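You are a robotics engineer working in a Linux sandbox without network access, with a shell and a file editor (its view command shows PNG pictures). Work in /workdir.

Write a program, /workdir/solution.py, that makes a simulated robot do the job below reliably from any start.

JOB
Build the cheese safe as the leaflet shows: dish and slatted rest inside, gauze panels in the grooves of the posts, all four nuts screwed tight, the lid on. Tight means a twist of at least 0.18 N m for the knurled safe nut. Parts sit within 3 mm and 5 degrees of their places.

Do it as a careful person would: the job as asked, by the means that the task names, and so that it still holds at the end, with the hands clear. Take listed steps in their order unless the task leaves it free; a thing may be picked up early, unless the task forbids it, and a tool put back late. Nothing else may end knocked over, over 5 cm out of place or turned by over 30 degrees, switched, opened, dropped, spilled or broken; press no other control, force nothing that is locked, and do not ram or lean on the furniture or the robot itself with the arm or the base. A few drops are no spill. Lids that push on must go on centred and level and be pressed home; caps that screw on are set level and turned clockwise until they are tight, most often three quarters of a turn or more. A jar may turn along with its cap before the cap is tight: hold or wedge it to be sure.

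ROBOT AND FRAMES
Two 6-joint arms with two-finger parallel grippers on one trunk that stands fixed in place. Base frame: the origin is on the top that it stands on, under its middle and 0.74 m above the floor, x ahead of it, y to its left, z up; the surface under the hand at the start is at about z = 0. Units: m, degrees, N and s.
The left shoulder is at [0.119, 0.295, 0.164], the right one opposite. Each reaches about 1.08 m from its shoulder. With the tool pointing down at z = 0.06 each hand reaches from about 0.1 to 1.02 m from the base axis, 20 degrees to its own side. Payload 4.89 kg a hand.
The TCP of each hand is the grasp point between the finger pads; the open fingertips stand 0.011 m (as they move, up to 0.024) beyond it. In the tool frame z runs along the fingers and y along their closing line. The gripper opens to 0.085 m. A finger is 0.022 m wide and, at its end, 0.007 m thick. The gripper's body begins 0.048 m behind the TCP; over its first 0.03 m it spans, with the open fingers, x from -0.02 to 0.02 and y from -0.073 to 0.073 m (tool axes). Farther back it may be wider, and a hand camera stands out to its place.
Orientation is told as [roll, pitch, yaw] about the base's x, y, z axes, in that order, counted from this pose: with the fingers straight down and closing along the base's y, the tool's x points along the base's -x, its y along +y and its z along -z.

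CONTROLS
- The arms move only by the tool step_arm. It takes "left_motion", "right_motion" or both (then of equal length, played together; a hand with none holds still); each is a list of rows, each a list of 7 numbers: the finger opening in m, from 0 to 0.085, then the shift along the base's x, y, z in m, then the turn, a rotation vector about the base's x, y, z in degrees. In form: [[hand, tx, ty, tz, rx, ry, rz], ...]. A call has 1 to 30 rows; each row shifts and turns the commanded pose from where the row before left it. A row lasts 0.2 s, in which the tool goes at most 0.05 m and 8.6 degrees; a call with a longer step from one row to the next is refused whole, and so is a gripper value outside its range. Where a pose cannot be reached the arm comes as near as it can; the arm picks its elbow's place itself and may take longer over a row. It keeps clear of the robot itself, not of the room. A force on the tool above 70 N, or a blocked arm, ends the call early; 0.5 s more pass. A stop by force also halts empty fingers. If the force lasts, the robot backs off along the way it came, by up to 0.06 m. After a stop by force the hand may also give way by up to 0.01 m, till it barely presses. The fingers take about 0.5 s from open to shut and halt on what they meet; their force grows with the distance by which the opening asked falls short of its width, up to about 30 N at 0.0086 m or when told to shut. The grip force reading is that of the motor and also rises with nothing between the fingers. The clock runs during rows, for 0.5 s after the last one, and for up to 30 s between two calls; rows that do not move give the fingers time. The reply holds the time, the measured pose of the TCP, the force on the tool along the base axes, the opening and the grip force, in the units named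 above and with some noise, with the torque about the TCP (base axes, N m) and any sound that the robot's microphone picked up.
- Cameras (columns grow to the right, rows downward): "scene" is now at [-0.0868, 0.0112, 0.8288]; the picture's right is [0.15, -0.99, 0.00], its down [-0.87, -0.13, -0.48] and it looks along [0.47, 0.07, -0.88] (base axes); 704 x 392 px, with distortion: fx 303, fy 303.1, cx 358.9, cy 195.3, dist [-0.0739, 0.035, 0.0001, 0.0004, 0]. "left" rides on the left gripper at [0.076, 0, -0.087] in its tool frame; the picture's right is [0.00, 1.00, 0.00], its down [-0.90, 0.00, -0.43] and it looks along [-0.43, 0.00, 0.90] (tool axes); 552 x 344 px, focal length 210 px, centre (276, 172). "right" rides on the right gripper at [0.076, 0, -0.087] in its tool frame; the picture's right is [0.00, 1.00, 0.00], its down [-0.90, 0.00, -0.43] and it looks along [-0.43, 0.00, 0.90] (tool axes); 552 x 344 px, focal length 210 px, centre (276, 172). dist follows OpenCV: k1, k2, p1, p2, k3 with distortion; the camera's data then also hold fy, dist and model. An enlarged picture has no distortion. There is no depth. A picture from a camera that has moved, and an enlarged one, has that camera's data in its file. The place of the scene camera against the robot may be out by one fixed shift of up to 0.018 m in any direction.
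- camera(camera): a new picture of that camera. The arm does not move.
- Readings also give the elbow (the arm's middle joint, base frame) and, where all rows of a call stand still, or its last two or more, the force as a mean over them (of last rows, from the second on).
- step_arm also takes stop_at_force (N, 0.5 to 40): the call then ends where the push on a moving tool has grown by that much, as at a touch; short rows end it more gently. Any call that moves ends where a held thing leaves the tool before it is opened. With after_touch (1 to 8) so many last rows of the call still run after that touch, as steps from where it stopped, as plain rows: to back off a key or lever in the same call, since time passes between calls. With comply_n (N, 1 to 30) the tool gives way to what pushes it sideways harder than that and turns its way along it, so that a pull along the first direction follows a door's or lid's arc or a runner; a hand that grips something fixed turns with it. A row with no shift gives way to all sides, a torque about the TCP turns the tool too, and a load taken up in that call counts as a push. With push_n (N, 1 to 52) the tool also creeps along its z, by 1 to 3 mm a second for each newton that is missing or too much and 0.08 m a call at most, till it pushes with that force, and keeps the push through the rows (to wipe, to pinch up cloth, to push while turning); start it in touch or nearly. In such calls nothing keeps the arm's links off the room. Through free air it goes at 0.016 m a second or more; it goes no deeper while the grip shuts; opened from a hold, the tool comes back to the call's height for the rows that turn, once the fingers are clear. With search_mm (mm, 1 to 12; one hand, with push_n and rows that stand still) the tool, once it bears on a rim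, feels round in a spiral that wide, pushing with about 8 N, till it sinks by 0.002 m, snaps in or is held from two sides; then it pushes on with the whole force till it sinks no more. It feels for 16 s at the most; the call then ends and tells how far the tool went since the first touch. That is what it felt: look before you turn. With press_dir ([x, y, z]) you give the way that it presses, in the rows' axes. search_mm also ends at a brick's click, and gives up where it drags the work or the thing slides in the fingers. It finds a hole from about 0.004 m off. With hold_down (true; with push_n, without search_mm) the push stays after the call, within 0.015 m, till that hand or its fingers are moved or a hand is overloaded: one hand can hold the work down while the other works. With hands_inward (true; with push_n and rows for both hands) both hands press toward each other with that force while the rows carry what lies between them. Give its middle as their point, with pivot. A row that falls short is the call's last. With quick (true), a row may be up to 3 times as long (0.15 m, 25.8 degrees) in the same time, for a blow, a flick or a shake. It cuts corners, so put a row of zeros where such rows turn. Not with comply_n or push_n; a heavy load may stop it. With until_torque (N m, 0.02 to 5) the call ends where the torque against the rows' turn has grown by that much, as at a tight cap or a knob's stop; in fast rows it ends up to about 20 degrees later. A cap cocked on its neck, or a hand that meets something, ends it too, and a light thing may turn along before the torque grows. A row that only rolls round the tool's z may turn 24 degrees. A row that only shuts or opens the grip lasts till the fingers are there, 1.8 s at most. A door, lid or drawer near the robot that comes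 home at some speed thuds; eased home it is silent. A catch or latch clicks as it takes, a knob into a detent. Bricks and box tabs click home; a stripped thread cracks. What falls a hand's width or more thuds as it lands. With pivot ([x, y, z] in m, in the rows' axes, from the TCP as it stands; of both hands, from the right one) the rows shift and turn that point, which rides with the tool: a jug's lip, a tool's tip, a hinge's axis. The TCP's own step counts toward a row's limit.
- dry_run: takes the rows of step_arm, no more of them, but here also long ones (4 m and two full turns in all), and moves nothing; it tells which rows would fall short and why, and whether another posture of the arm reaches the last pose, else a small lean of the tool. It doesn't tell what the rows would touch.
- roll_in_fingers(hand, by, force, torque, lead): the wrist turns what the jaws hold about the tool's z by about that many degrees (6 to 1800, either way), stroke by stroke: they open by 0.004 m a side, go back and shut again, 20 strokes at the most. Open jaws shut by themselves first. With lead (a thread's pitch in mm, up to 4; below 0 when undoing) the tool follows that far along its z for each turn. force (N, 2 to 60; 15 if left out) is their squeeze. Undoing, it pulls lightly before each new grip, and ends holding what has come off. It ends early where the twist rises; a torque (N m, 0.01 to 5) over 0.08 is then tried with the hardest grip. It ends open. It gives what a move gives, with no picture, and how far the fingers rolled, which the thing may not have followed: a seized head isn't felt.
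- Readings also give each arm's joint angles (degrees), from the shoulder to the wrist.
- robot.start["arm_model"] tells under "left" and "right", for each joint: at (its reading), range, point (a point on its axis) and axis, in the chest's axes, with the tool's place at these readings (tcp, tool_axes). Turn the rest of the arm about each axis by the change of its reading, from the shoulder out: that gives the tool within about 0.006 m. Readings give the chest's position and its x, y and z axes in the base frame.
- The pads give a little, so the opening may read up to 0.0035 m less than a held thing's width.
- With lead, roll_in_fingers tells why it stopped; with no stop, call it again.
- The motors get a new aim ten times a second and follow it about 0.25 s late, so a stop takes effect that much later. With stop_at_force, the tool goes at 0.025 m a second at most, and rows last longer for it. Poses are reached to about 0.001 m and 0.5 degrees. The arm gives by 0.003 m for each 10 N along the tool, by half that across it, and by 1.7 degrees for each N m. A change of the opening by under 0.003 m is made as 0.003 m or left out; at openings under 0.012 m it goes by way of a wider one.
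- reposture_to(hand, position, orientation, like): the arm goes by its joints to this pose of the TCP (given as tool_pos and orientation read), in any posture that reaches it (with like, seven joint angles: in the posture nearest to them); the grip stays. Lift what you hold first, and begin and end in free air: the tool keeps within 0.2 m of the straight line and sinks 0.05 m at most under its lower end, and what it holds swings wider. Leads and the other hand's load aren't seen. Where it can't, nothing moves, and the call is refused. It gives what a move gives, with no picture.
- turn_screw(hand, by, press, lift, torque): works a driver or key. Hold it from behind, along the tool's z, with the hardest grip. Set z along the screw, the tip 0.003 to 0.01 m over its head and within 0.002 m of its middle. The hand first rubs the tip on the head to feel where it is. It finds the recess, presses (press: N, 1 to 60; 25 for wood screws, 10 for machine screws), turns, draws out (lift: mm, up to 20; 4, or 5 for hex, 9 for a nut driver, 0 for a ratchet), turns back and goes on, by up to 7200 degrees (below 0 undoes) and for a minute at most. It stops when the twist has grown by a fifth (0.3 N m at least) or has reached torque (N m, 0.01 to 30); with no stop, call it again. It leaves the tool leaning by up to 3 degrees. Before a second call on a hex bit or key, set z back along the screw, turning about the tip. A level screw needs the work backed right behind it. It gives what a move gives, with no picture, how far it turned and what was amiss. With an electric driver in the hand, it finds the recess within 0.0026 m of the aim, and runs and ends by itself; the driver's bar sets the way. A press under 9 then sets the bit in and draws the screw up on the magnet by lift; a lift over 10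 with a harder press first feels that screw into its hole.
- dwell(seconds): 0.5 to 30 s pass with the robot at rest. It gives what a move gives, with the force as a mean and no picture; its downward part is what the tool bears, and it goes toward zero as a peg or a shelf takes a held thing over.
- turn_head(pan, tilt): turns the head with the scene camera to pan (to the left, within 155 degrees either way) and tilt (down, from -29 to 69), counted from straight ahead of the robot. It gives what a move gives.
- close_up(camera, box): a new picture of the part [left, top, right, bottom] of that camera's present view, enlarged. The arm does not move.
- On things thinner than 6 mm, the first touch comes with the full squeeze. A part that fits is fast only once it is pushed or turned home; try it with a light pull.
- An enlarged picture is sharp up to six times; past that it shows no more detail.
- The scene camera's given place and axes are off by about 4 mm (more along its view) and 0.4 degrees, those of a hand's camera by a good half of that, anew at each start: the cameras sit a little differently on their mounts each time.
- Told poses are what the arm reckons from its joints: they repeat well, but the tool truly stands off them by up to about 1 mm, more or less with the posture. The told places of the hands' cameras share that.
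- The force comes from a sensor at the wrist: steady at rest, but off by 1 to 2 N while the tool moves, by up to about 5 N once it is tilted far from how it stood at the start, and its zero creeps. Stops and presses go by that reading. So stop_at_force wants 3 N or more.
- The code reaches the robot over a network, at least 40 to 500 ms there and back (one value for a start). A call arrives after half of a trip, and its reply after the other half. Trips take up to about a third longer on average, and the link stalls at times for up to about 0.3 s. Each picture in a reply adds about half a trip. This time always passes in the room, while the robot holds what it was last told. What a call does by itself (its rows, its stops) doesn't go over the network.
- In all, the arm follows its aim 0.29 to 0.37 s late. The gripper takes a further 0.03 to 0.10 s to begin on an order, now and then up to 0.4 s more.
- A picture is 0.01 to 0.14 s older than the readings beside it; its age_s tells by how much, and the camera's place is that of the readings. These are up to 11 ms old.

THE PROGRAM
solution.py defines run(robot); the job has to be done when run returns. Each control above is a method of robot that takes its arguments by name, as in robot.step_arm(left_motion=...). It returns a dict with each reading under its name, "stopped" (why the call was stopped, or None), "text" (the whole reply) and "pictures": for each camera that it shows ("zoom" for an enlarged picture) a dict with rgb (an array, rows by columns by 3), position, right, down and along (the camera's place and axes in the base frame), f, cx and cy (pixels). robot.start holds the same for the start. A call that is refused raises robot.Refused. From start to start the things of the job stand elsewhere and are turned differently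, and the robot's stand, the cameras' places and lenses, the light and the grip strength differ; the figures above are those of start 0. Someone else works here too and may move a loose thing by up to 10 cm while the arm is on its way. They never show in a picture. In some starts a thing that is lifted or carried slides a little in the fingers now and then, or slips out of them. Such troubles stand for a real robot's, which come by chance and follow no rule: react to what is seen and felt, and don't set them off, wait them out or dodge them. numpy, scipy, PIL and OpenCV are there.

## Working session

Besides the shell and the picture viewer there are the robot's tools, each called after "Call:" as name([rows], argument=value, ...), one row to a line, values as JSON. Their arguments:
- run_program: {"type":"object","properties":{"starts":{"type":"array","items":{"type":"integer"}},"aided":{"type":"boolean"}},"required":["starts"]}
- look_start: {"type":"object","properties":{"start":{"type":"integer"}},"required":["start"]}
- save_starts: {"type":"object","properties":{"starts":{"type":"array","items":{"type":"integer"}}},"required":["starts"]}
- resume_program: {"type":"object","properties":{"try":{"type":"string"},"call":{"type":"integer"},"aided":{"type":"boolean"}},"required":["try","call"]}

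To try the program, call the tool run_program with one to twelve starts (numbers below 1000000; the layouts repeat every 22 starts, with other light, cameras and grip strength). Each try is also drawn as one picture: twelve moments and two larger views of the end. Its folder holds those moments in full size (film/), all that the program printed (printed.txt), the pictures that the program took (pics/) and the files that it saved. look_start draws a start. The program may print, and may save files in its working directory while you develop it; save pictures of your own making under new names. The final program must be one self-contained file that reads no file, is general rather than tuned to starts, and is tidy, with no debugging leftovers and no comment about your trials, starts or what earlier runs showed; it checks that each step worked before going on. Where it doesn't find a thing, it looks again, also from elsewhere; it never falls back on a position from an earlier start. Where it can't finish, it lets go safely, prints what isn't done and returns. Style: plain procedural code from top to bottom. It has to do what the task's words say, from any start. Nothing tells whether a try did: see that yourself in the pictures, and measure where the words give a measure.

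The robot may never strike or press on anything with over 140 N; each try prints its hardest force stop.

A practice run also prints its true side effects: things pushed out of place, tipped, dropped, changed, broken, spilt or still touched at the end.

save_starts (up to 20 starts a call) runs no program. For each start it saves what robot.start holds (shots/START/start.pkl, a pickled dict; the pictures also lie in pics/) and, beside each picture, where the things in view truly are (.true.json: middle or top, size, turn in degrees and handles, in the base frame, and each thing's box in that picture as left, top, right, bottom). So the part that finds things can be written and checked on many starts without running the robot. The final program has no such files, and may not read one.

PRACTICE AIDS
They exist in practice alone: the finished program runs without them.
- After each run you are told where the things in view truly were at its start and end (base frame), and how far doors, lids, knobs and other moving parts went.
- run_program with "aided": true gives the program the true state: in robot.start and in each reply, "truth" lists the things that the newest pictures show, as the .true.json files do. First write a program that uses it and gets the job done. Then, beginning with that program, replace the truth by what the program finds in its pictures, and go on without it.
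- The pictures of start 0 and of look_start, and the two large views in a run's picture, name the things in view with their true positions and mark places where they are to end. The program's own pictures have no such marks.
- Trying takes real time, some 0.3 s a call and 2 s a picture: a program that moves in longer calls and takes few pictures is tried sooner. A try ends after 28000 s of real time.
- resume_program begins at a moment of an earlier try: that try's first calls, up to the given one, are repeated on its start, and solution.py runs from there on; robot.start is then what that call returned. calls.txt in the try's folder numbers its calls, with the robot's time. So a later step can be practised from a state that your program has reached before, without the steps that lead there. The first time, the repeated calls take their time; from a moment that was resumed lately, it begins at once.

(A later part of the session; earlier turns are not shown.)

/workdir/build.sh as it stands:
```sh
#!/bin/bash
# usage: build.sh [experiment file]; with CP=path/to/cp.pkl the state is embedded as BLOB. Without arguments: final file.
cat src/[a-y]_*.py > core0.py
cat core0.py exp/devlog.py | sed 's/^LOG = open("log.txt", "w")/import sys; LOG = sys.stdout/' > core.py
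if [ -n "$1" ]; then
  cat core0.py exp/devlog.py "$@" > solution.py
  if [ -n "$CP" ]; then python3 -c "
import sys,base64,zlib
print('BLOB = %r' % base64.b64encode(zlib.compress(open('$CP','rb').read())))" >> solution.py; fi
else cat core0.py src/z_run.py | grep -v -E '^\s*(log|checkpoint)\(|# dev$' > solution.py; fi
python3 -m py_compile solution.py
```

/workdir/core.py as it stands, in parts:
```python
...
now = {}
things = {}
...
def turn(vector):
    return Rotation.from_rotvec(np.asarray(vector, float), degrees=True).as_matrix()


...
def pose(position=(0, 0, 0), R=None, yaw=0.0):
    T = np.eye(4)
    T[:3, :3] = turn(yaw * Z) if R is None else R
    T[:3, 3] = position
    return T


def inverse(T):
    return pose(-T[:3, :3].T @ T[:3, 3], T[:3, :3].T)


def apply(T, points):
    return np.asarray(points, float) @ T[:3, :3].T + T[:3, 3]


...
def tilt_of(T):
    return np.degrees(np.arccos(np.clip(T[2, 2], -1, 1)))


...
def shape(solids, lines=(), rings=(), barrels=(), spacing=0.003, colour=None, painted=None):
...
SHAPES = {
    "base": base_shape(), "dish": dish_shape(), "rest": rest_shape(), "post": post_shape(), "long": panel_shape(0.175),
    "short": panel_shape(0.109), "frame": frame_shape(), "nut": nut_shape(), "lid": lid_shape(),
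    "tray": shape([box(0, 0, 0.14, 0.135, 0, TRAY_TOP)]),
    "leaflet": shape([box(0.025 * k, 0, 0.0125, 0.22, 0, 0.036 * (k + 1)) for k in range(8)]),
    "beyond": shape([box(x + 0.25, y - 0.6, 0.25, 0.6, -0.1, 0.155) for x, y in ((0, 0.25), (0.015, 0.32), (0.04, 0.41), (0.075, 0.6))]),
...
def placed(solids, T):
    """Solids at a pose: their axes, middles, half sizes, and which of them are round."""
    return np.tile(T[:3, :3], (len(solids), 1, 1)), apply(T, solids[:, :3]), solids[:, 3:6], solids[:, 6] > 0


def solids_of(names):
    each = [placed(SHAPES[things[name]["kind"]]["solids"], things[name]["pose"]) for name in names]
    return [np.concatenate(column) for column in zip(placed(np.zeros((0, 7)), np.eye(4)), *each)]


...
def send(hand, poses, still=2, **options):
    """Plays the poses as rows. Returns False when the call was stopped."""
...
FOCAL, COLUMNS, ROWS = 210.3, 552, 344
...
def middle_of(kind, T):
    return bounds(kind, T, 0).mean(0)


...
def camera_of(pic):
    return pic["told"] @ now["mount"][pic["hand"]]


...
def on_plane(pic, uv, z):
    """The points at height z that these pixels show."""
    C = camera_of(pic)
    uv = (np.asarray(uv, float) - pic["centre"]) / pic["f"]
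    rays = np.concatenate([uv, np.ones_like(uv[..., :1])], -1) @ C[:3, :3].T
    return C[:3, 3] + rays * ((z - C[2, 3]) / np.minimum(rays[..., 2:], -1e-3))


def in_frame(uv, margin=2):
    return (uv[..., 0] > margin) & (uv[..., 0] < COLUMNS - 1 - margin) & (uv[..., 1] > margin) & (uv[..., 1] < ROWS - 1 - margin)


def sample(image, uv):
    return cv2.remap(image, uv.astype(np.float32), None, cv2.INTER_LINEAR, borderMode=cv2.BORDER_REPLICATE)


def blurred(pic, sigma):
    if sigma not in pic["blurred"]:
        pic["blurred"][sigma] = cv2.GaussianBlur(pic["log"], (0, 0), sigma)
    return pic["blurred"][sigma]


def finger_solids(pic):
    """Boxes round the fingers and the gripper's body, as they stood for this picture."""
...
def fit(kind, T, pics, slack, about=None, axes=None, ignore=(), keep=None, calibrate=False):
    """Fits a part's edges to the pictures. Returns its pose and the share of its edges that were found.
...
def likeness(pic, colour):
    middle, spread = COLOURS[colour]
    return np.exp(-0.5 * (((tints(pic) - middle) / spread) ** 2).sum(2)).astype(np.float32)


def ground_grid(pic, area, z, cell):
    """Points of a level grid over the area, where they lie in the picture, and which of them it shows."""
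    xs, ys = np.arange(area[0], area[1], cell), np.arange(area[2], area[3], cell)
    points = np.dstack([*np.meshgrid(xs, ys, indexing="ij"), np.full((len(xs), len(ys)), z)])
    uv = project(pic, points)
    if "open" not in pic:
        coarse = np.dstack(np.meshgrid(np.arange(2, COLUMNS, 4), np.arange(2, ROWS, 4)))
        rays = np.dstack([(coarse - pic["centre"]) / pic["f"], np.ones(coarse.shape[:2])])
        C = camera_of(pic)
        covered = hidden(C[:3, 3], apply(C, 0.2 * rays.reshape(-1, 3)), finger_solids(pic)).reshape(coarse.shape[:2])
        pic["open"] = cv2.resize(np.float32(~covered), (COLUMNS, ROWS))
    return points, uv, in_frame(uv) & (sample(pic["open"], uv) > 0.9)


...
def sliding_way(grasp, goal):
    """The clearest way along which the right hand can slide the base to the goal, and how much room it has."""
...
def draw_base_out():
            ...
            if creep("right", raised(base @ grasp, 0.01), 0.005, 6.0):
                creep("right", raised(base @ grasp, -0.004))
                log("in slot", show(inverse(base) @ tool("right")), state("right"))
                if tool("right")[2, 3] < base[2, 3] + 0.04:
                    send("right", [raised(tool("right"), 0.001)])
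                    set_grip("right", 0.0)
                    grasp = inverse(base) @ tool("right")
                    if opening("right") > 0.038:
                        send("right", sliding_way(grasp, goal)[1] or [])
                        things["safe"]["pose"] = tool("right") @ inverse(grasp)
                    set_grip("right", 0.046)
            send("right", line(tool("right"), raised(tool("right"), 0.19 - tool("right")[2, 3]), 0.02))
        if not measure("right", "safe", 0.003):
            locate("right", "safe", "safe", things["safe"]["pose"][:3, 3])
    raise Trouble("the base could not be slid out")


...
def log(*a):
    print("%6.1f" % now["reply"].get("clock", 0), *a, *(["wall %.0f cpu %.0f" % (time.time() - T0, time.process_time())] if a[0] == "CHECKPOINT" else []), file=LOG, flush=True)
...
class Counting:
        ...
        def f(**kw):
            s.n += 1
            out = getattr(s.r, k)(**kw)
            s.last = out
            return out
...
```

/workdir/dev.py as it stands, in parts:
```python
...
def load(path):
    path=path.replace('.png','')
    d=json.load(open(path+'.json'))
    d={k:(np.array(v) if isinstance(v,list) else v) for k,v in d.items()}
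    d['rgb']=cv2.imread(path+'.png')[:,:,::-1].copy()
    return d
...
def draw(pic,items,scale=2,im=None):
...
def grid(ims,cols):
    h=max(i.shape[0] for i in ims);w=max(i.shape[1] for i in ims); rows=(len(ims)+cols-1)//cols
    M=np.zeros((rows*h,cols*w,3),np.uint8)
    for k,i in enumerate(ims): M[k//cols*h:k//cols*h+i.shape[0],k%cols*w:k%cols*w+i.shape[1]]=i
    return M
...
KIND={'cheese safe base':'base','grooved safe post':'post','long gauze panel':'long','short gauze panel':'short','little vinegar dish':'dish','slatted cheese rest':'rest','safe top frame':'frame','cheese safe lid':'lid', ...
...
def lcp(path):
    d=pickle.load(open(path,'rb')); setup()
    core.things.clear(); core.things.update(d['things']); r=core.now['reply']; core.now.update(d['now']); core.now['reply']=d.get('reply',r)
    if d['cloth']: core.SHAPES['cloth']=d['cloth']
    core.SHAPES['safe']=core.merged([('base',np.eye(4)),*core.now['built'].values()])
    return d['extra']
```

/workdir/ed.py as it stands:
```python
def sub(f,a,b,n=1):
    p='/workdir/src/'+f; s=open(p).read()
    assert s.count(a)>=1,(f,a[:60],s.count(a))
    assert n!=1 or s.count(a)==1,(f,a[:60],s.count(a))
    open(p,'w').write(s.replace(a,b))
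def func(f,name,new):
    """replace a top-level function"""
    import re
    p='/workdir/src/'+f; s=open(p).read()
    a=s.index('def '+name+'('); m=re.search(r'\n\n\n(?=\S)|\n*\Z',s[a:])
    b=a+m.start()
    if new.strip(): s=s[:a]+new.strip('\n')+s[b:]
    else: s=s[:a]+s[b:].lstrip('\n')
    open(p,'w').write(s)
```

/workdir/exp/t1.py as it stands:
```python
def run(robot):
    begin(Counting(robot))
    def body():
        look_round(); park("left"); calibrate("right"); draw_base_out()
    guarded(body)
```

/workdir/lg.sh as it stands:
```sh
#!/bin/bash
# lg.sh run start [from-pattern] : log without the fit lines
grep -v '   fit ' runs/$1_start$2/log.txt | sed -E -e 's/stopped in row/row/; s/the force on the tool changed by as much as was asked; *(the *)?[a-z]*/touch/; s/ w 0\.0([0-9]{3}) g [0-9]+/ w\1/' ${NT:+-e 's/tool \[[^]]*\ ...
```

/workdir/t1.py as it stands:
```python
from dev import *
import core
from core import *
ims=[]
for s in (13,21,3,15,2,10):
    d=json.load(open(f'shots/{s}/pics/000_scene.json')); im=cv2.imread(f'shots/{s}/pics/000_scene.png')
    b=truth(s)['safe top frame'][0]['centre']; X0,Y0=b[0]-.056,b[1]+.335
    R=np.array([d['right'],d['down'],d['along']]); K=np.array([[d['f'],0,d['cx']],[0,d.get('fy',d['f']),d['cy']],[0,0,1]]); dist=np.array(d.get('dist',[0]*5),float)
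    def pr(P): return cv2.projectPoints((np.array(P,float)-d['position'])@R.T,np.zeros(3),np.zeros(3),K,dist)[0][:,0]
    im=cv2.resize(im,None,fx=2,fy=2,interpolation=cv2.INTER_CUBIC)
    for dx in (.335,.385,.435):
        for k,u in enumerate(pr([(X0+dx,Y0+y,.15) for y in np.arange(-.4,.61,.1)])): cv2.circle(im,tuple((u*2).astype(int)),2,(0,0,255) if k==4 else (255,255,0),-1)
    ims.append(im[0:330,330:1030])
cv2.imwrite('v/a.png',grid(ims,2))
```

Call:
run_program(starts=[170])

```text
start 170: the program ran to its end; ended at 75 s after 35 calls; force stops 0; side effects: none; picture: runs/023_start170/film.png
truly, at the start (base frame, m): cheese safe base middle [0.209, 0.025, 0.08], turned -36.0 degrees; grooved safe post middle [0.275, 0.434, 0.066], turned 90.0 degrees; grooved safe post middle [0.275, 0.368, 0.066], turned 90.0 degrees; grooved safe post middle [0.275, 0.302, 0.066], turned 90.0 degrees; grooved safe post middle [0.275, 0.236, 0.066], turned 90.0 degrees; long gauze panel middle [0.425, 0.335, 0.063], turned -90.0 degrees; long gauze panel middle [0.49, 0.335, 0.063], turned -90.0 degrees; short gauze panel middle [0.355, 0.404, 0.063], turned -90.0 degrees; short gauze panel middle [0.355, 0.266, 0.063], turned -90.0 degrees; little vinegar dish middle [0.624, 0.193, 0.014], turned -49.0 degrees; slatted cheese rest middle [0.627, 0.381, 0.03], turned -98.0 degrees; safe top frame middle [0.436, -0.335, 0.024], turned -90.0 degrees; cheese safe lid middle [0.292, -0.283, 0.03], turned -90.0 degrees; knurled safe nut middle [0.149, -0.321, 0.009], turned 179.0 degrees; knurled safe nut middle [0.234, -0.479, 0.01], turned 87.0 degrees; knurled safe nut middle [0.321, -0.397, 0.017], turned -90.0 degrees
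truly, at the end (base frame, m): cheese safe base middle [0.411, -0.002, 0.08], turned -88.0 degrees; grooved safe post middle [0.275, 0.434, 0.066], turned 90.0 degrees; grooved safe post middle [0.275, 0.368, 0.066], turned 90.0 degrees; grooved safe post middle [0.275, 0.302, 0.066], turned 90.0 degrees; grooved safe post middle [0.275, 0.236, 0.066], turned 90.0 degrees; long gauze panel middle [0.425, 0.335, 0.063], turned -90.0 degrees; long gauze panel middle [0.49, 0.335, 0.063], turned -90.0 degrees; short gauze panel middle [0.355, 0.404, 0.063], turned -90.0 degrees; short gauze panel middle [0.355, 0.266, 0.063], turned -90.0 degrees; little vinegar dish middle [0.624, 0.193, 0.014], turned -49.0 degrees; slatted cheese rest middle [0.627, 0.381, 0.03], turned -98.0 degrees; safe top frame middle [0.436, -0.335, 0.024], turned -90.0 degrees; cheese safe lid middle [0.292, -0.283, 0.03], turned -90.0 degrees; knurled safe nut middle [0.149, -0.321, 0.009], turned 179.0 degrees; knurled safe nut middle [0.234, -0.479, 0.01], turned 87.0 degrees; knurled safe nut middle [0.321, -0.397, 0.017], turned -90.0 degrees
```

View /workdir/v/m.png

```text
The path /workdir/v/m.png does not exist. Please provide a valid path.
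```

```bash
cd /workdir && W=260 ./lg.sh 023 170 | head -14; ls runs/022_start170/pics | grep png | head -30 | tr '\n' ' '; ls v | head
```

```text
  41.2 STOP row 18 (right hand): touch [175.2 48.8 44.6 | -0.2 0.1 54.2] F [-0.3, 0.1, 0.9] T [0.0, -0.04, 0.02] w000 
  43.5 mount right [0.3 -0.4 1.5 | 0.2 -0.0 -0.0] 3 touch error -1.8 [209.0 24.2 0.4 | 0.1 -0.0 144.2]
  43.5 drag room 0.016453088431764417
  59.7 STOP row 15 (right hand): touch [242.6 0.9 36.7 | 0.2 0.1 54.3] F [-0.2, -0.3, 0.1] T [0.03, -0.03, 0.0] w471 
  59.7 in slot [-41.0 -0.5 36.6 | 179.8 0.0 90.0] tool [242.6 0.9 36.7 | 0.2 0.1 54.3] F [-0.2, -0.3, 0.1] T [0.03, -0.03, 0.0] w471
000_left.png 000_right.png 000_scene.png 005_right.png 006_zoom.png 007_zoom.png 008_zoom.png 010_left.png 012_zoom.png 013_zoom.png 017_zoom.png 021_zoom.png 024_zoom.png 033_zoom.png 045_zoom.png 049_zoom.png 062_zoom.png 066_zoom.png 070_zoom.png 073_zoom.png 084_zoom.png 086_zoom.png 092_zoom.png 098_left.png 100_left.png 102_left.png 105_zoom.png 107_zoom.png 109_zoom.png 114_zoom.png a.png
b.png
c.png
held.pkl
mount0.pkl
```

```bash
cd /workdir && python3 - <<'EOF'
from ed import *
sub('g_steps.py','send("right", sliding_way(grasp, goal)[1] or [])','send("right", sliding_way(grasp, goal)[1] or [], stop_at_force=25.0)')
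EOF
./build.sh exp/t1.py
cat >> dev.py <<'EOF'
def ldata(d):
    cps=sorted(glob.glob(d+'/cp_*.pkl'),key=lambda f:int(f.split('_')[-1][:-4])); lcp(cps[-1])
    D=pickle.load(open(d+'/data.pkl','rb')); G={}
    for e in D:
        p=e['pic']; p['log']=np.log(p['rgb'].astype(np.float32)+8); p['blurred']={}
        e['truth']=e['truth']['things'] if isinstance(e['truth'],dict) else e['truth']
        G.setdefault(e['label'],[]).append(e)
    return G
def use(e):
    core.things.clear(); core.things.update({n:t for n,t in e['things'].items() if not n.startswith(('junk','brass'))})
    if e['table'] is not None: core.now['table',e['pic']['hand']]=e['table']
EOF
cat > t11.py <<'EOF'
from dev import *
from core import *
ims=[]
for d in sorted(glob.glob('runs/022_*')):
    if not os.path.exists(d+'/data.pkl'): continue
    G=ldata(d); print(d,{k:len(v) for k,v in G.items()})
    for k,v in G.items():
        if k.startswith('nut ') and d[-3:] in ('156','158','168','162'):
            for e in v[:2]: 
                im=e['pic']['rgb'][:,:,::-1].copy(); im=cv2.resize(im,None,fx=.55,fy=.55,interpolation=cv2.INTER_AREA); cv2.putText(im,d[-3:]+k,(3,12),0,.4,(0,255,255)); ims.append(im)
cv2.imwrite('v/m.png',grid(ims,5))
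EOF
python3 t11.py
```

```text
runs/022_start154 {'nuts wide': 2, 'nut 1': 3, 'near frame': 3}
runs/022_start155 {'wide long 0': 3, 'near long 0': 3, 'nuts wide': 2, 'nut 1': 3, 'near lid': 3}
runs/022_start156 {'wide short 2': 3, 'near short 2': 3, 'nuts wide': 2, 'nut 1': 3, 'near lid': 3}
runs/022_start158 {'wide dish': 3, 'near dish': 3, 'near post 4': 3, 'nuts wide': 2, 'nut 1': 3, 'nut 3': 3, 'nut 4': 3, 'near frame': 3}
runs/022_start160 {'nuts wide': 2, 'nut 1': 3, 'nut 2': 1, 'wide lid': 3, 'near lid': 3}
runs/022_start162 {'nuts wide': 2, 'nut 1': 3, 'near frame': 3}
runs/022_start163 {'wide rest': 3, 'near rest': 3, 'near post 4': 3, 'nuts wide': 2, 'nut 1': 2, 'nut 4': 2, 'wide lid': 3, 'near lid': 3}
runs/022_start168 {'wide rest': 3, 'near rest': 3, 'near post 4': 3, 'nuts wide': 2, 'nut 1': 2}
runs/022_start169 {'nuts wide': 2, 'wide frame': 3}
runs/022_start170 {'wide rest': 3, 'near rest': 3, 'near post 4': 3, 'wide long 0': 3, 'near long 0': 3, 'nuts wide': 2, 'nut 1': 3, 'nut 2': 1, 'near frame': 3}
runs/022_start173 {'nuts wide': 2, 'nut 1': 2, 'nut 2': 2, 'near frame': 3}
```

View /workdir/v/m.png

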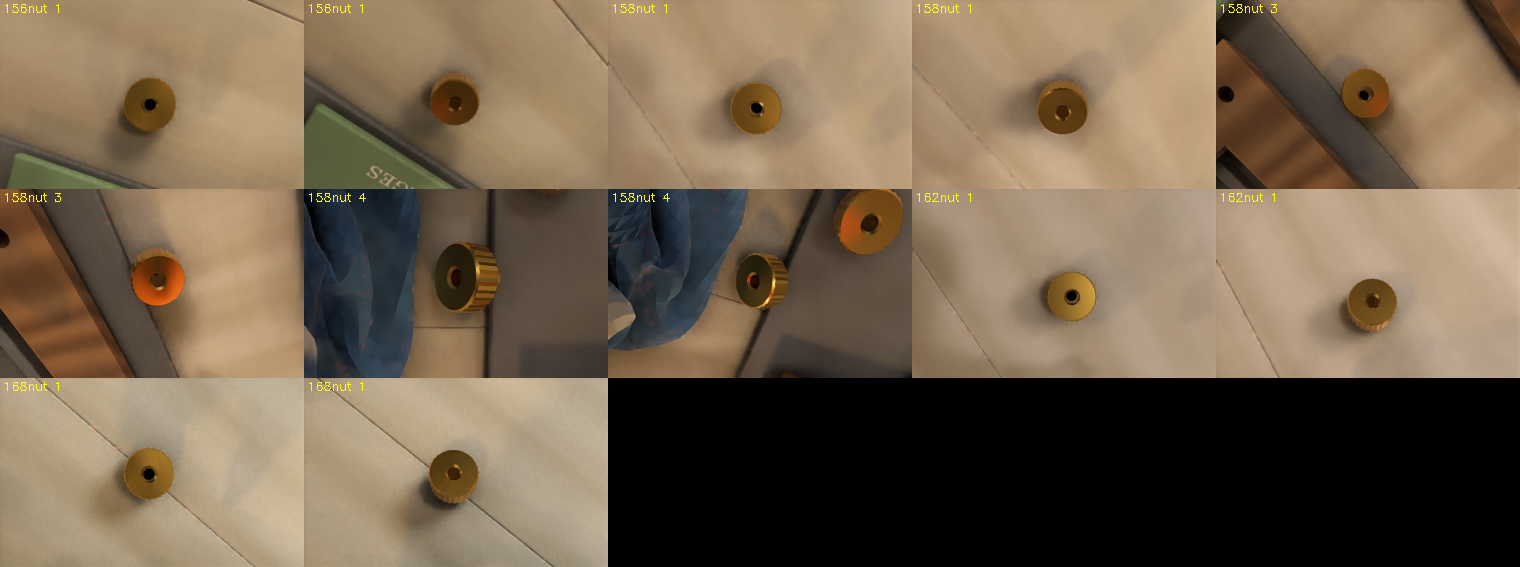

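```bash
cd /workdir && python3 - <<'EOF'
from ed import *
func('d_see.py','hidden','''
def first_hit(eye, points, solids):
    """For each point, the share of the way to it at which a ray from the eye first meets a solid; 1 where it meets none."""
    axes, middle, half, is_round = solids
    half = (half - 0.0006)[:, None]
    origin = (eye - middle)[:, None] @ axes
    ray = (points - eye)[None] @ axes + 1e-12
    near, far = np.minimum((-half - origin) / ray, (half - origin) / ray), np.maximum((-half - origin) / ray, (half - origin) / ray)
    a, b = (ray[..., :2] ** 2).sum(2), (ray[..., :2] * origin[..., :2]).sum(2)
    root = b * b - a * ((origin[..., :2] ** 2).sum(2) - half[..., 0] ** 2)
    near[is_round, :, 0] = np.where(root > 0, (-b - np.sqrt(np.abs(root))) / a, 9)[is_round]
    far[is_round, :, 0] = ((-b + np.sqrt(np.abs(root))) / a)[is_round]
    near, far = near.max(2), far.min(2)
    return np.where((near < far) & (far > 0), near, 1.0).min(0, initial=1.0)


def hidden(eye, points, solids):
    """Which of these points the solids hide from the eye."""
    return first_hit(eye, points, solids) < 1
''')
sub('d_see.py','''    if "open" not in pic:
        coarse = np.dstack(np.meshgrid(np.arange(2, COLUMNS, 4), np.arange(2, ROWS, 4)))
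        rays = np.dstack([(coarse - pic["centre"]) / pic["f"], np.ones(coarse.shape[:2])])
        C = camera_of(pic)
        covered = hidden(C[:3, 3], apply(C, 0.2 * rays.reshape(-1, 3)), finger_solids(pic)).reshape(coarse.shape[:2])
        pic["open"] = cv2.resize(np.float32(~covered), (COLUMNS, ROWS))
    return points, uv, in_frame(uv) & (sample(pic["open"], uv) > 0.9)''','''    return points, uv, in_frame(uv) & (sample(depths(pic, finger_solids(pic)), uv) > 0.9)''')
sub('d_see.py','''def ground_grid(pic''','''def depths(pic, solids):
    """For each pixel, how far ahead of the camera it meets these solids, up to a metre."""
    coarse = np.dstack(np.meshgrid(np.arange(2, COLUMNS, 4), np.arange(2, ROWS, 4)))
    ends = apply(camera_of(pic), np.dstack([(coarse - pic["centre"]) / pic["f"], np.ones(coarse.shape[:2])]))
    return cv2.resize(np.float32([first_hit(camera_of(pic)[:3, 3], row, solids) for row in ends]), (COLUMNS, ROWS))


def ground_grid(pic''')
open('/workdir/src/d_see.py','a').write('''

# ---------------------------------------------------------------- finding a part that may lie any way up

LOOKS = Rotation.random(300, random_state=0).as_matrix()[:, 0]
LANDINGS = np.array([turn(vector) for vector in (0 * X, 180 * X, 90 * X, -90 * X, 90 * Y, -90 * Y)])


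def probes(kind):
    """A few of a part's edge points with their tangents and of its face points, and from which directions each shows."""
    model = SHAPES[kind]
    pick = np.linspace(0, len(model["points"]) - 1, 70).astype(int)
    points, body = np.vstack([model["points"][pick], model["faces"][:50]]), placed(model["solids"], np.eye(4))
    shows = np.array([~hidden(look, points, body) for look in LOOKS])
    return np.float32(points - middle_of(kind, np.eye(4))), np.float32(model["tangents"][pick]), shows


def clues(pic, colour, depth, blur):
    """For each pixel: the direction of the edges near it as a doubled angle, the part's colour, and the known depth."""
    gy, gx = np.gradient(blurred(pic, max(0.8, blur / 3)), axis=(0, 1))
    xx, yy, xy = (cv2.GaussianBlur((a * b).sum(2), (0, 0), blur) for a, b in ((gx, gx), (gy, gy), (gx, gy)))
    strength = xx + yy + 0.004 / blur ** 2
    paint = cv2.GaussianBlur(np.float32(likeness(pic, colour) > 0.08), (0, 0), blur)
    return np.float32(np.dstack([(yy - xx) / strength, -2 * xy / strength, 2 * paint - 1, depth]))


def agreement(marks, turns, middles, pic, maps):
    """How well a picture bears out each of many poses of a part."""
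    points, tangents, shows = marks
    C, edges = camera_of(pic), len(tangents)
    R, t = np.float32(C[:3, :3].T @ turns), np.float32(apply(inverse(C), middles))
    local = R @ points.T + t[:, :, None]
    rays = local[:, :2] / np.maximum(local[:, 2:], 0.02)
    found = sample(maps, pic["f"] * rays.transpose(0, 2, 1) + pic["centre"])
    seen = shows[(-(t[:, None] @ R)[:, 0] @ LOOKS.T).argmax(1)] & (local[:, 2] < found[..., 3] - 0.002)
    seen &= in_frame(pic["f"] * rays.transpose(0, 2, 1) + pic["centre"])
    along = R @ tangents.T
    u, v = (along[:, :2] - rays[..., :edges] * along[:, 2:]).transpose(1, 0, 2)
    match = (found[:, :edges, 0] * (u * u - v * v) + found[:, :edges, 1] * 2 * u * v) / (u * u + v * v + 0.05)
    return (((match - 0.15) * seen[:, :edges]).sum(1) / (seen[:, :edges].sum(1) + 0.3 * edges)
            + 0.4 * (found[:, edges:, 2] * seen[:, edges:]).sum(1) / (seen[:, edges:].sum(1) + 15))


def hunt(kind, pics, place, radius, ignore=(), count=4):
    """The likeliest poses of a part that lies near a place, any way up, on the table or on the known things."""
    marks, chance = probes(kind), np.random.default_rng(0)
    solids = solids_of([name for name in things if name not in ignore and things[name]["kind"] != "cloth"])
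    known = [np.minimum(depths(pic, solids), np.where(depths(pic, finger_solids(pic)) < 0.9, 0, 1)) for pic in pics]
    across = np.arange(-radius - 0.12, radius + 0.12, 0.005)
    floor = np.float32([[1 - first_hit(np.array([place[0] + x, place[1] + y, 1.0]), np.array([[place[0] + x, place[1] + y, 0]]), solids)[0]
                         for x in across] for y in across])
    size = np.linalg.norm(marks[0], axis=1).max()
    number = 30000
    lean = chance.normal(size=(number, 3)) * (1, 1, 0) * chance.choice((2, 8, 30), (number, 1))
    turns = turn(chance.uniform(0, 360, (number, 1)) * Z) @ turn(lean) @ LANDINGS[chance.integers(6, size=number)]
    middles = place + chance.uniform(-radius, radius, (number, 3))
    for stage, blur in enumerate((0.006, 0.006, 0.004, 0.004, 0.0025, 0.0025, 0.0015, 0.0015, 0.001)):
        blur = min(blur, size / 5)
        if stage:
            parent = np.r_[np.arange(len(turns)), chance.integers(len(turns), size=5000)]
            scatter = blur * chance.uniform(0.2, 1.5, (len(parent), 1)) * (np.arange(len(parent)) >= len(turns))[:, None]
            turns = turn(np.degrees(1.3 * scatter / size) * chance.normal(size=(len(parent), 3))) @ turns[parent]
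            middles = middles[parent] + scatter * chance.normal(size=(len(parent), 3))
        spots = (turns @ marks[0].T).transpose(0, 2, 1)
        resting = (sample(floor, (spots[..., :2] + middles[:, None, :2] - place[:2] - across[0]) / 0.005) - spots[..., 2])
        middles[:, 2] = np.clip(middles[:, 2], np.percentile(resting, 90, axis=1) - 0.004, resting.max(1) + 0.01)
        score = 0
        for pic, depth in zip(pics, known):
            maps = clues(pic, SHAPES[kind]["colour"], depth, max(blur * pic["f"] / np.linalg.norm(camera_of(pic)[:3, 3] - place), 1.0))
            score = score + agreement(marks, turns, middles, pic, maps)
        best = distinct(score, turns, middles, 1.5 * blur + 0.002, size, 240 // (stage + 1))
        turns, middles = turns[best], middles[best]
        now["hunt"] = score[best] / len(pics)  # dev
    return [pose(middle, R) @ pose(-middle_of(kind, np.eye(4))) for R, middle in zip(turns[:count], middles)]


def distinct(score, turns, middles, gap, size, count):
    """The numbers of the best poses, leaving out those that are close to a better one."""
    order, best = np.argsort(-score)[:3000], []
    features = np.c_[middles, size * turns[:, :, 2]]
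    while len(order) and len(best) < count:
        best.append(order[0])
        order = order[np.linalg.norm(features[order] - features[order[0]], axis=1) > gap]
    return best
''')
EOF
./build.sh exp/t1.py
cat > t12.py <<'EOF'
from dev import *
from core import *
import core,time,sys
NAMES={v:k for k,v in KIND.items()}
ims=[]
pat=sys.argv[1]
for d in sorted(glob.glob('runs/022_*')):
    if not os.path.exists(d+'/data.pkl'): continue
    G=ldata(d)
    for k,v in G.items():
        if not any(k.startswith(p) for p in pat.split(',')) or k=='nuts wide' or len(v)<2: continue
        kind=k.split()[0] if k.startswith('nut') else k.split()[1]
        e=v[-1]; use(e); pics=[x['pic'] for x in v[:2]]
        C=camera_of(pics[0]); 
        near=G.get('near'+k[4:]) if k.startswith('wide') else v
        if not near: continue
        p0=near[0]['pic']; aimpt=on_plane(p0,[276,172],0.02)
        tr=min([t for x in near for t in x['truth'] if t['name']==NAMES[kind]],key=lambda t:np.linalg.norm(t['centre']-aimpt),default=None)
        if tr is None: continue
        c=np.array(tr['centre']); wide=k.startswith('wide')
        t0=time.time()
        H=hunt(kind,pics,c*(1,1,0)+((.05,-.04,.02) if wide else (.006,-.005,.02)),.13 if wide else .02)
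        t1=time.time()
        F=[fit(kind,T,pics,(.002,.002,.002,3,3,3)) for T in H]
        b=max(range(len(F)),key=lambda i:F[i][1])
        print(d[-3:],k,'tilt',tr['tilt'],'%.1fs'%(t1-t0),' | '.join('%s%.2f d%.0f t%.0f s%.2f'%('*'*(i==b),now['hunt'][i],1e3*np.linalg.norm(middle_of(kind,T)-c),tilt_of(T),s) for i,(T,s) in enumerate(F)))
        im=draw(pics[0],[(kind,F[b][0])],1); im=cv2.resize(im,None,fx=.7,fy=.7,interpolation=cv2.INTER_AREA); cv2.putText(im,d[-3:]+k,(3,12),0,.4,(0,255,255)); ims.append(im)
cv2.imwrite('v/m.png',grid(ims,4))
EOF
python3 t12.py nut
```

```text
154 nut 1 tilt 0 3.0s 0.54 d2 t5 s0.63 | 0.53 d2 t1 s0.71 | 0.53 d4 t21 s0.31 | *0.52 d2 t0 s0.71
155 nut 1 tilt 0 3.1s 0.62 d1 t2 s0.66 | *0.61 d1 t2 s0.69 | 0.61 d2 t7 s0.59 | 0.60 d1 t5 s0.63
156 nut 1 tilt 0 2.6s *0.62 d1 t3 s0.58 | 0.61 d1 t14 s0.37 | 0.61 d1 t8 s0.51 | 0.61 d1 t4 s0.57
158 nut 1 tilt 0 2.3s 0.63 d1 t2 s0.61 | 0.62 d2 t11 s0.49 | *0.62 d1 t3 s0.62 | 0.61 d3 t16 s0.39
158 nut 3 tilt 8 2.5s 0.50 d2 t6 s0.68 | 0.48 d2 t9 s0.57 | *0.48 d1 t9 s0.71 | 0.48 d2 t4 s0.59
158 nut 4 tilt 50 2.4s 0.50 d1 t49 s0.60 | *0.50 d0 t50 s0.62 | 0.50 d2 t48 s0.58 | 0.50 d1 t50 s0.61
160 nut 1 tilt 0 2.4s 0.60 d0 t3 s0.64 | 0.60 d1 t6 s0.59 | *0.59 d1 t2 s0.64 | 0.59 d0 t6 s0.58
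162 nut 1 tilt 0 2.4s *0.60 d1 t3 s0.67 | 0.59 d1 t4 s0.63 | 0.59 d1 t4 s0.60 | 0.58 d1 t7 s0.56
163 nut 1 tilt 8 2.5s 0.57 d2 t5 s0.61 | 0.56 d3 t7 s0.68 | *0.55 d2 t9 s0.69 | 0.55 d2 t5 s0.59
163 nut 4 tilt 0 2.6s 0.59 d1 t3 s0.66 | *0.59 d1 t2 s0.68 | 0.58 d1 t3 s0.65 | 0.58 d1 t4 s0.63
168 nut 1 tilt 0 2.3s 0.60 d2 t2 s0.60 | *0.58 d1 t0 s0.64 | 0.58 d2 t6 s0.58 | 0.58 d2 t10 s0.52
170 nut 1 tilt 0 2.8s 0.59 d1 t4 s0.62 | 0.58 d1 t0 s0.67 | *0.58 d1 t1 s0.68 | 0.58 d2 t17 s0.42
173 nut 1 tilt 0 2.6s 0.62 d1 t3 s0.63 | *0.61 d2 t3 s0.64 | 0.60 d1 t2 s0.63 | 0.60 d1 t6 s0.62
173 nut 2 tilt 0 2.3s 0.58 d1 t2 s0.69 | *0.57 d1 t3 s0.69 | 0.57 d1 t4 s0.64 | 0.56 d1 t2 s0.68
```

```bash
cd /workdir && python3 - <<'EOF'
from ed import *
sub('d_see.py','''    floor = np.float32([[1 - first_hit(np.array([place[0] + x, place[1] + y, 1.0]), np.array([[place[0] + x, place[1] + y, 0]]), solids)[0]
                         for x in across] for y in across])
''','''    ground = np.dstack([*np.meshgrid(place[0] + across, place[1] + across), np.zeros((len(across), len(across)))])
    floor = np.float32([100 * (1 - first_hit(place * (1, 1, 0) + 100 * Z, row, solids)) for row in ground])
''')
EOF
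./build.sh exp/t1.py; python3 t12.py wide; cp v/m.png v/a.png;  python3 t12.py near
```

```text
155 wide long 0 tilt 83 2.5s 0.46 d1 t95 s0.70 | 0.45 d1 t96 s0.69 | 0.45 d1 t95 s0.68 | *0.44 d1 t84 s0.72
156 wide short 2 tilt 84 2.0s 0.51 d1 t84 s0.79 | 0.50 d2 t92 s0.61 | 0.50 d2 t92 s0.59 | *0.50 d1 t96 s0.79
158 wide dish tilt 0 2.0s 0.75 d3 t16 s0.45 | *0.75 d3 t6 s0.53 | 0.75 d4 t3 s0.51 | 0.75 d5 t19 s0.46
160 wide lid tilt 0 2.5s 0.52 d5 t5 s0.46 | 0.52 d9 t7 s0.40 | 0.52 d4 t3 s0.60 | *0.52 d2 t2 s0.72
163 wide rest tilt 3 2.4s *0.54 d2 t5 s0.56 | 0.54 d1 t8 s0.51 | 0.54 d2 t5 s0.54 | 0.53 d2 t5 s0.54
163 wide lid tilt 18 2.3s 0.57 d1 t17 s0.71 | 0.56 d1 t17 s0.69 | *0.56 d0 t18 s0.75 | 0.56 d1 t17 s0.72
168 wide rest tilt 0 2.2s *0.56 d1 t1 s0.46 | 0.56 d1 t1 s0.44 | 0.56 d4 t8 s0.22 | 0.56 d2 t5 s0.42
170 wide rest tilt 0 2.7s 0.54 d1 t2 s0.60 | *0.54 d1 t1 s0.62 | 0.54 d1 t1 s0.61 | 0.54 d1 t1 s0.62
170 wide long 0 tilt 83 2.1s 0.51 d0 t85 s0.71 | 0.51 d0 t84 s0.71 | 0.51 d0 t85 s0.71 | *0.50 d0 t84 s0.71
154 near frame tilt 0 2.1s 0.65 d2 t179 s0.71 | *0.64 d2 t179 s0.73 | 0.64 d2 t179 s0.73 | 0.64 d2 t179 s0.72
155 near long 0 tilt 83 2.0s 0.52 d1 t96 s0.68 | 0.51 d1 t96 s0.68 | *0.50 d1 t96 s0.68 | 0.49 d1 t95 s0.67
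155 near lid tilt 0 2.2s 0.55 d1 t1 s0.71 | 0.54 d1 t1 s0.71 | 0.54 d1 t1 s0.71 | *0.54 d1 t1 s0.72
156 near short 2 tilt 84 2.4s 0.53 d1 t83 s0.63 | 0.53 d1 t84 s0.64 | *0.52 d1 t95 s0.65 | 0.52 d1 t85 s0.65
156 near lid tilt 0 2.5s 0.58 d1 t2 s0.62 | *0.58 d1 t2 s0.62 | 0.57 d1 t1 s0.62 | 0.57 d1 t2 s0.62
158 near dish tilt 0 2.4s 0.84 d1 t1 s0.60 | 0.83 d4 t24 s0.36 | 0.83 d2 t22 s0.35 | *0.83 d1 t3 s0.61
158 near post 4 tilt 0 2.0s *0.31 d79 t176 s0.29 | 0.31 d81 t173 s0.24 | 0.30 d81 t169 s0.23 | 0.30 d84 t175 s0.22
158 near frame tilt 6 2.8s 0.62 d1 t174 s0.73 | 0.62 d1 t174 s0.73 | 0.62 d1 t174 s0.73 | *0.62 d1 t174 s0.73
160 near lid tilt 0 2.1s 0.58 d0 t1 s0.74 | *0.58 d1 t1 s0.75 | 0.58 d0 t1 s0.74 | 0.57 d1 t1 s0.75
162 near frame tilt 0 2.7s 0.65 d2 t179 s0.50 | 0.65 d2 t179 s0.49 | *0.65 d2 t179 s0.51 | 0.65 d2 t179 s0.51
163 near rest tilt 3 2.3s 0.54 d1 t4 s0.50 | 0.54 d1 t4 s0.52 | 0.53 d1 t4 s0.50 | *0.53 d1 t4 s0.52
163 near post 4 tilt 0 2.9s 0.46 d1 t1 s0.64 | *0.45 d1 t1 s0.67 | 0.44 d7 t7 s0.37 | 0.43 d1 t1 s0.64
163 near lid tilt 18 2.1s 0.54 d0 t17 s0.68 | 0.53 d1 t17 s0.65 | 0.53 d0 t17 s0.69 | *0.52 d1 t18 s0.70
168 near rest tilt 0 1.9s 0.54 d1 t0 s0.49 | *0.54 d1 t1 s0.50 | 0.54 d1 t1 s0.49 | 0.53 d2 t1 s0.49
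168 near post 4 tilt 0 2.1s 0.25 d63 t179 s0.22 | *0.24 d81 t174 s0.26 | 0.24 d55 t162 s0.13 | 0.23 d58 t167 s0.15
170 near rest tilt 0 2.2s 0.56 d1 t1 s0.63 | 0.56 d1 t0 s0.64 | 0.56 d1 t1 s0.63 | *0.55 d1 t0 s0.64
170 near post 4 tilt 0 2.3s 0.41 d5 t5 s0.44 | 0.39 d1 t2 s0.57 | 0.37 d5 t5 s0.43 | *0.37 d1 t2 s0.57
170 near long 0 tilt 83 2.1s *0.52 d0 t84 s0.65 | 0.51 d0 t84 s0.64 | 0.51 d0 t83 s0.64 | 0.51 d0 t83 s0.65
170 near frame tilt 0 2.8s 0.63 d1 t180 s0.63 | 0.63 d1 t180 s0.63 | *0.63 d1 t180 s0.64 | 0.63 d1 t180 s0.62
173 near frame tilt 0 1.8s *0.64 d1 t0 s0.64 | 0.64 d1 t180 s0.59 | 0.64 d2 t180 s0.60 | 0.64 d2 t180 s0.59
```

View /workdir/v/a.png

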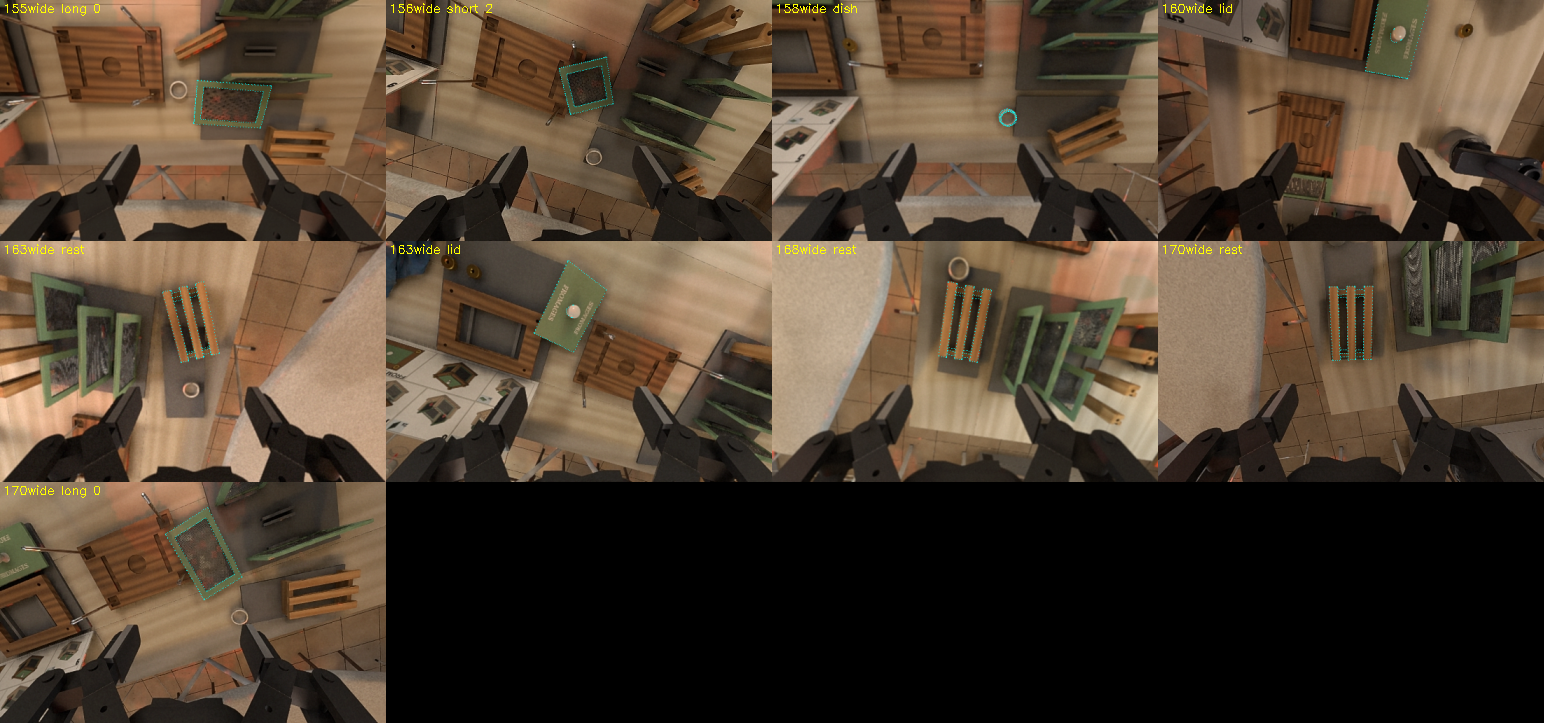

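```bash
cd /workdir && grep -h ' placed ' runs/019_*/log.txt runs/021_*/log.txt | awk '{k=$3; s=$NF; n[k]++; if(!(k in m)||s<m[k])m[k]=s; t[k]+=s} END{for(k in n) print k,n[k],"min",m[k],"mean",t[k]/n[k]}'; grep -B1 'NOT SEEN' runs/019_*/log.txt | cut -c1-140 | head -20; NT=1 W=170 ./lg.sh 021 147 | head -24
```

```text
dish 11 min 0.57 mean 0.640909
rest 9 min 0.54 mean 0.581111
frame 1 min 0.63 mean 0.63
short 8 min 0.43 mean 0.685
long 11 min 0.00 mean 0.692727
post 36 min 0.53 mean 0.706111
runs/019_start147/log.txt- 440.4 placed long 1 [0.0 -2.5 0.8 | -1.3 0.1 0.2] 0.00
runs/019_start147/log.txt: 440.4 NOT SEEN IN PLACE long 1
 643.3 plan frame cost 1.23 [0.0 62.5 23.5 | 0.0 0.0 180.0]
 655.0 at grasp frame True [-1.0 -0.7 0.4 | -0.2 0.4 0.1] F [0.5, 0.2, 0.9] T [0.0, 0.09, 0.0] w437
 656.7 closed F [0.6, 0.5, 0.6] T [-0.08, 0.05, 0.03] w347
 659.1 held frame [0.0 -0.2 -0.0 | 0.2 0.0 -0.1] 0.81 wide [0.0 -0.2 -0.3 | 0.3 0.0 -0.1] 0.78 
 666.3 held frame [-0.9 0.3 -0.0 | -0.1 -0.0 0.3] 0.76 wide [-1.1 0.4 -0.3 | 0.0 0.1 0.1] 0.74 
 668.1 held frame [-1.0 0.3 -0.0 | -0.1 -0.1 0.2] 0.74 wide [-1.3 0.4 -0.0 | -0.0 0.1 0.1] 0.76 
 668.1 lined up [0.6 0.2 42.2 | -0.1 0.1 0.3] safe [410.5 -52.0 0.6 | 0.1 -0.2 89.9]
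 669.6 CHECKPOINT frame lined up call 410 wall 61 cpu 2
 673.8 entry 28 radius 0.0018 True [-0.5 0.0 20.5 | 0.3 0.1 -0.2] F [0.1, 0.2, -1.4] T [-0.02, -0.09, 0.0] w347
 676.9 STOP row 4 (right hand): touch [473.9 -53.0 160.1 | 0.3 0.3 90.1] F [0.5, 0.4, -1.7] T [-0.01, -0.05, -0.03] w347
 676.9 entry 4 radius 0.0018 False [0.4 0.3 5.4 | 0.0 -0.0 0.1] F [0.5, 0.4, -1.7] T [-0.01, -0.05, -0.03] w347
 685.1 STOP row 5 (right hand): touch [473.9 -53.1 154.7 | 0.4 0.2 90.1] F [0.1, 0.2, -0.9] T [-0.03, -0.1, 0.0] w347
 685.1 entry 4 radius 0.0024 False [0.5 0.3 0.1 | -0.1 0.1 0.1] F [0.1, 0.2, -0.9] T [-0.03, -0.1, 0.0] w347
 686.4 STOP row 4 (right hand): touch [474.0 -53.1 154.6 | 0.4 0.2 90.1] F [0.5, -0.1, -1.0] T [0.02, -0.02, -0.01] w347
 686.4 seated True [0.5 0.4 -0.0 | -0.1 0.1 0.1] F [0.5, -0.1, -1.0] T [0.02, -0.02, -0.01] w347
 689.6 placed frame [0.1 0.4 -0.2 | -0.1 -0.3 0.2] 0.63
 691.2 CHECKPOINT frame done call 422 wall 140 cpu 2
 691.2 brass 0 [156.3 -381.0 0.0 | 0.0 0.0 0.0]
 691.2 brass 1 [271.9 -498.1 0.0 | 0.0 0.0 0.0]
 691.2 brass 2 [318.7 -506.1 0.0 | 0.0 0.0 0.0]
 691.2 brass 3 [389.4 -236.4 0.0 | 0.0 0.0 0.0]
 697.2 plan brass 3 cost 1.27 [0.0 0.0 29.3 | 0.0 0.0 40.0]
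 709.4 STOP row 14 (right hand): touch [390.2 -234.7 31.1 | 0.1 -0.3 40.3] F [-0.1, 0.9, 1.0] T [-0.08, -0.03, -0.01] w375
 710.6 at grasp brass 3 True [-0.3 0.1 -2.8 | -0.1 0.1 -0.3] F [-0.1, 0.5, 0.2] T [-0.05, -0.01, 0.0] w375
```

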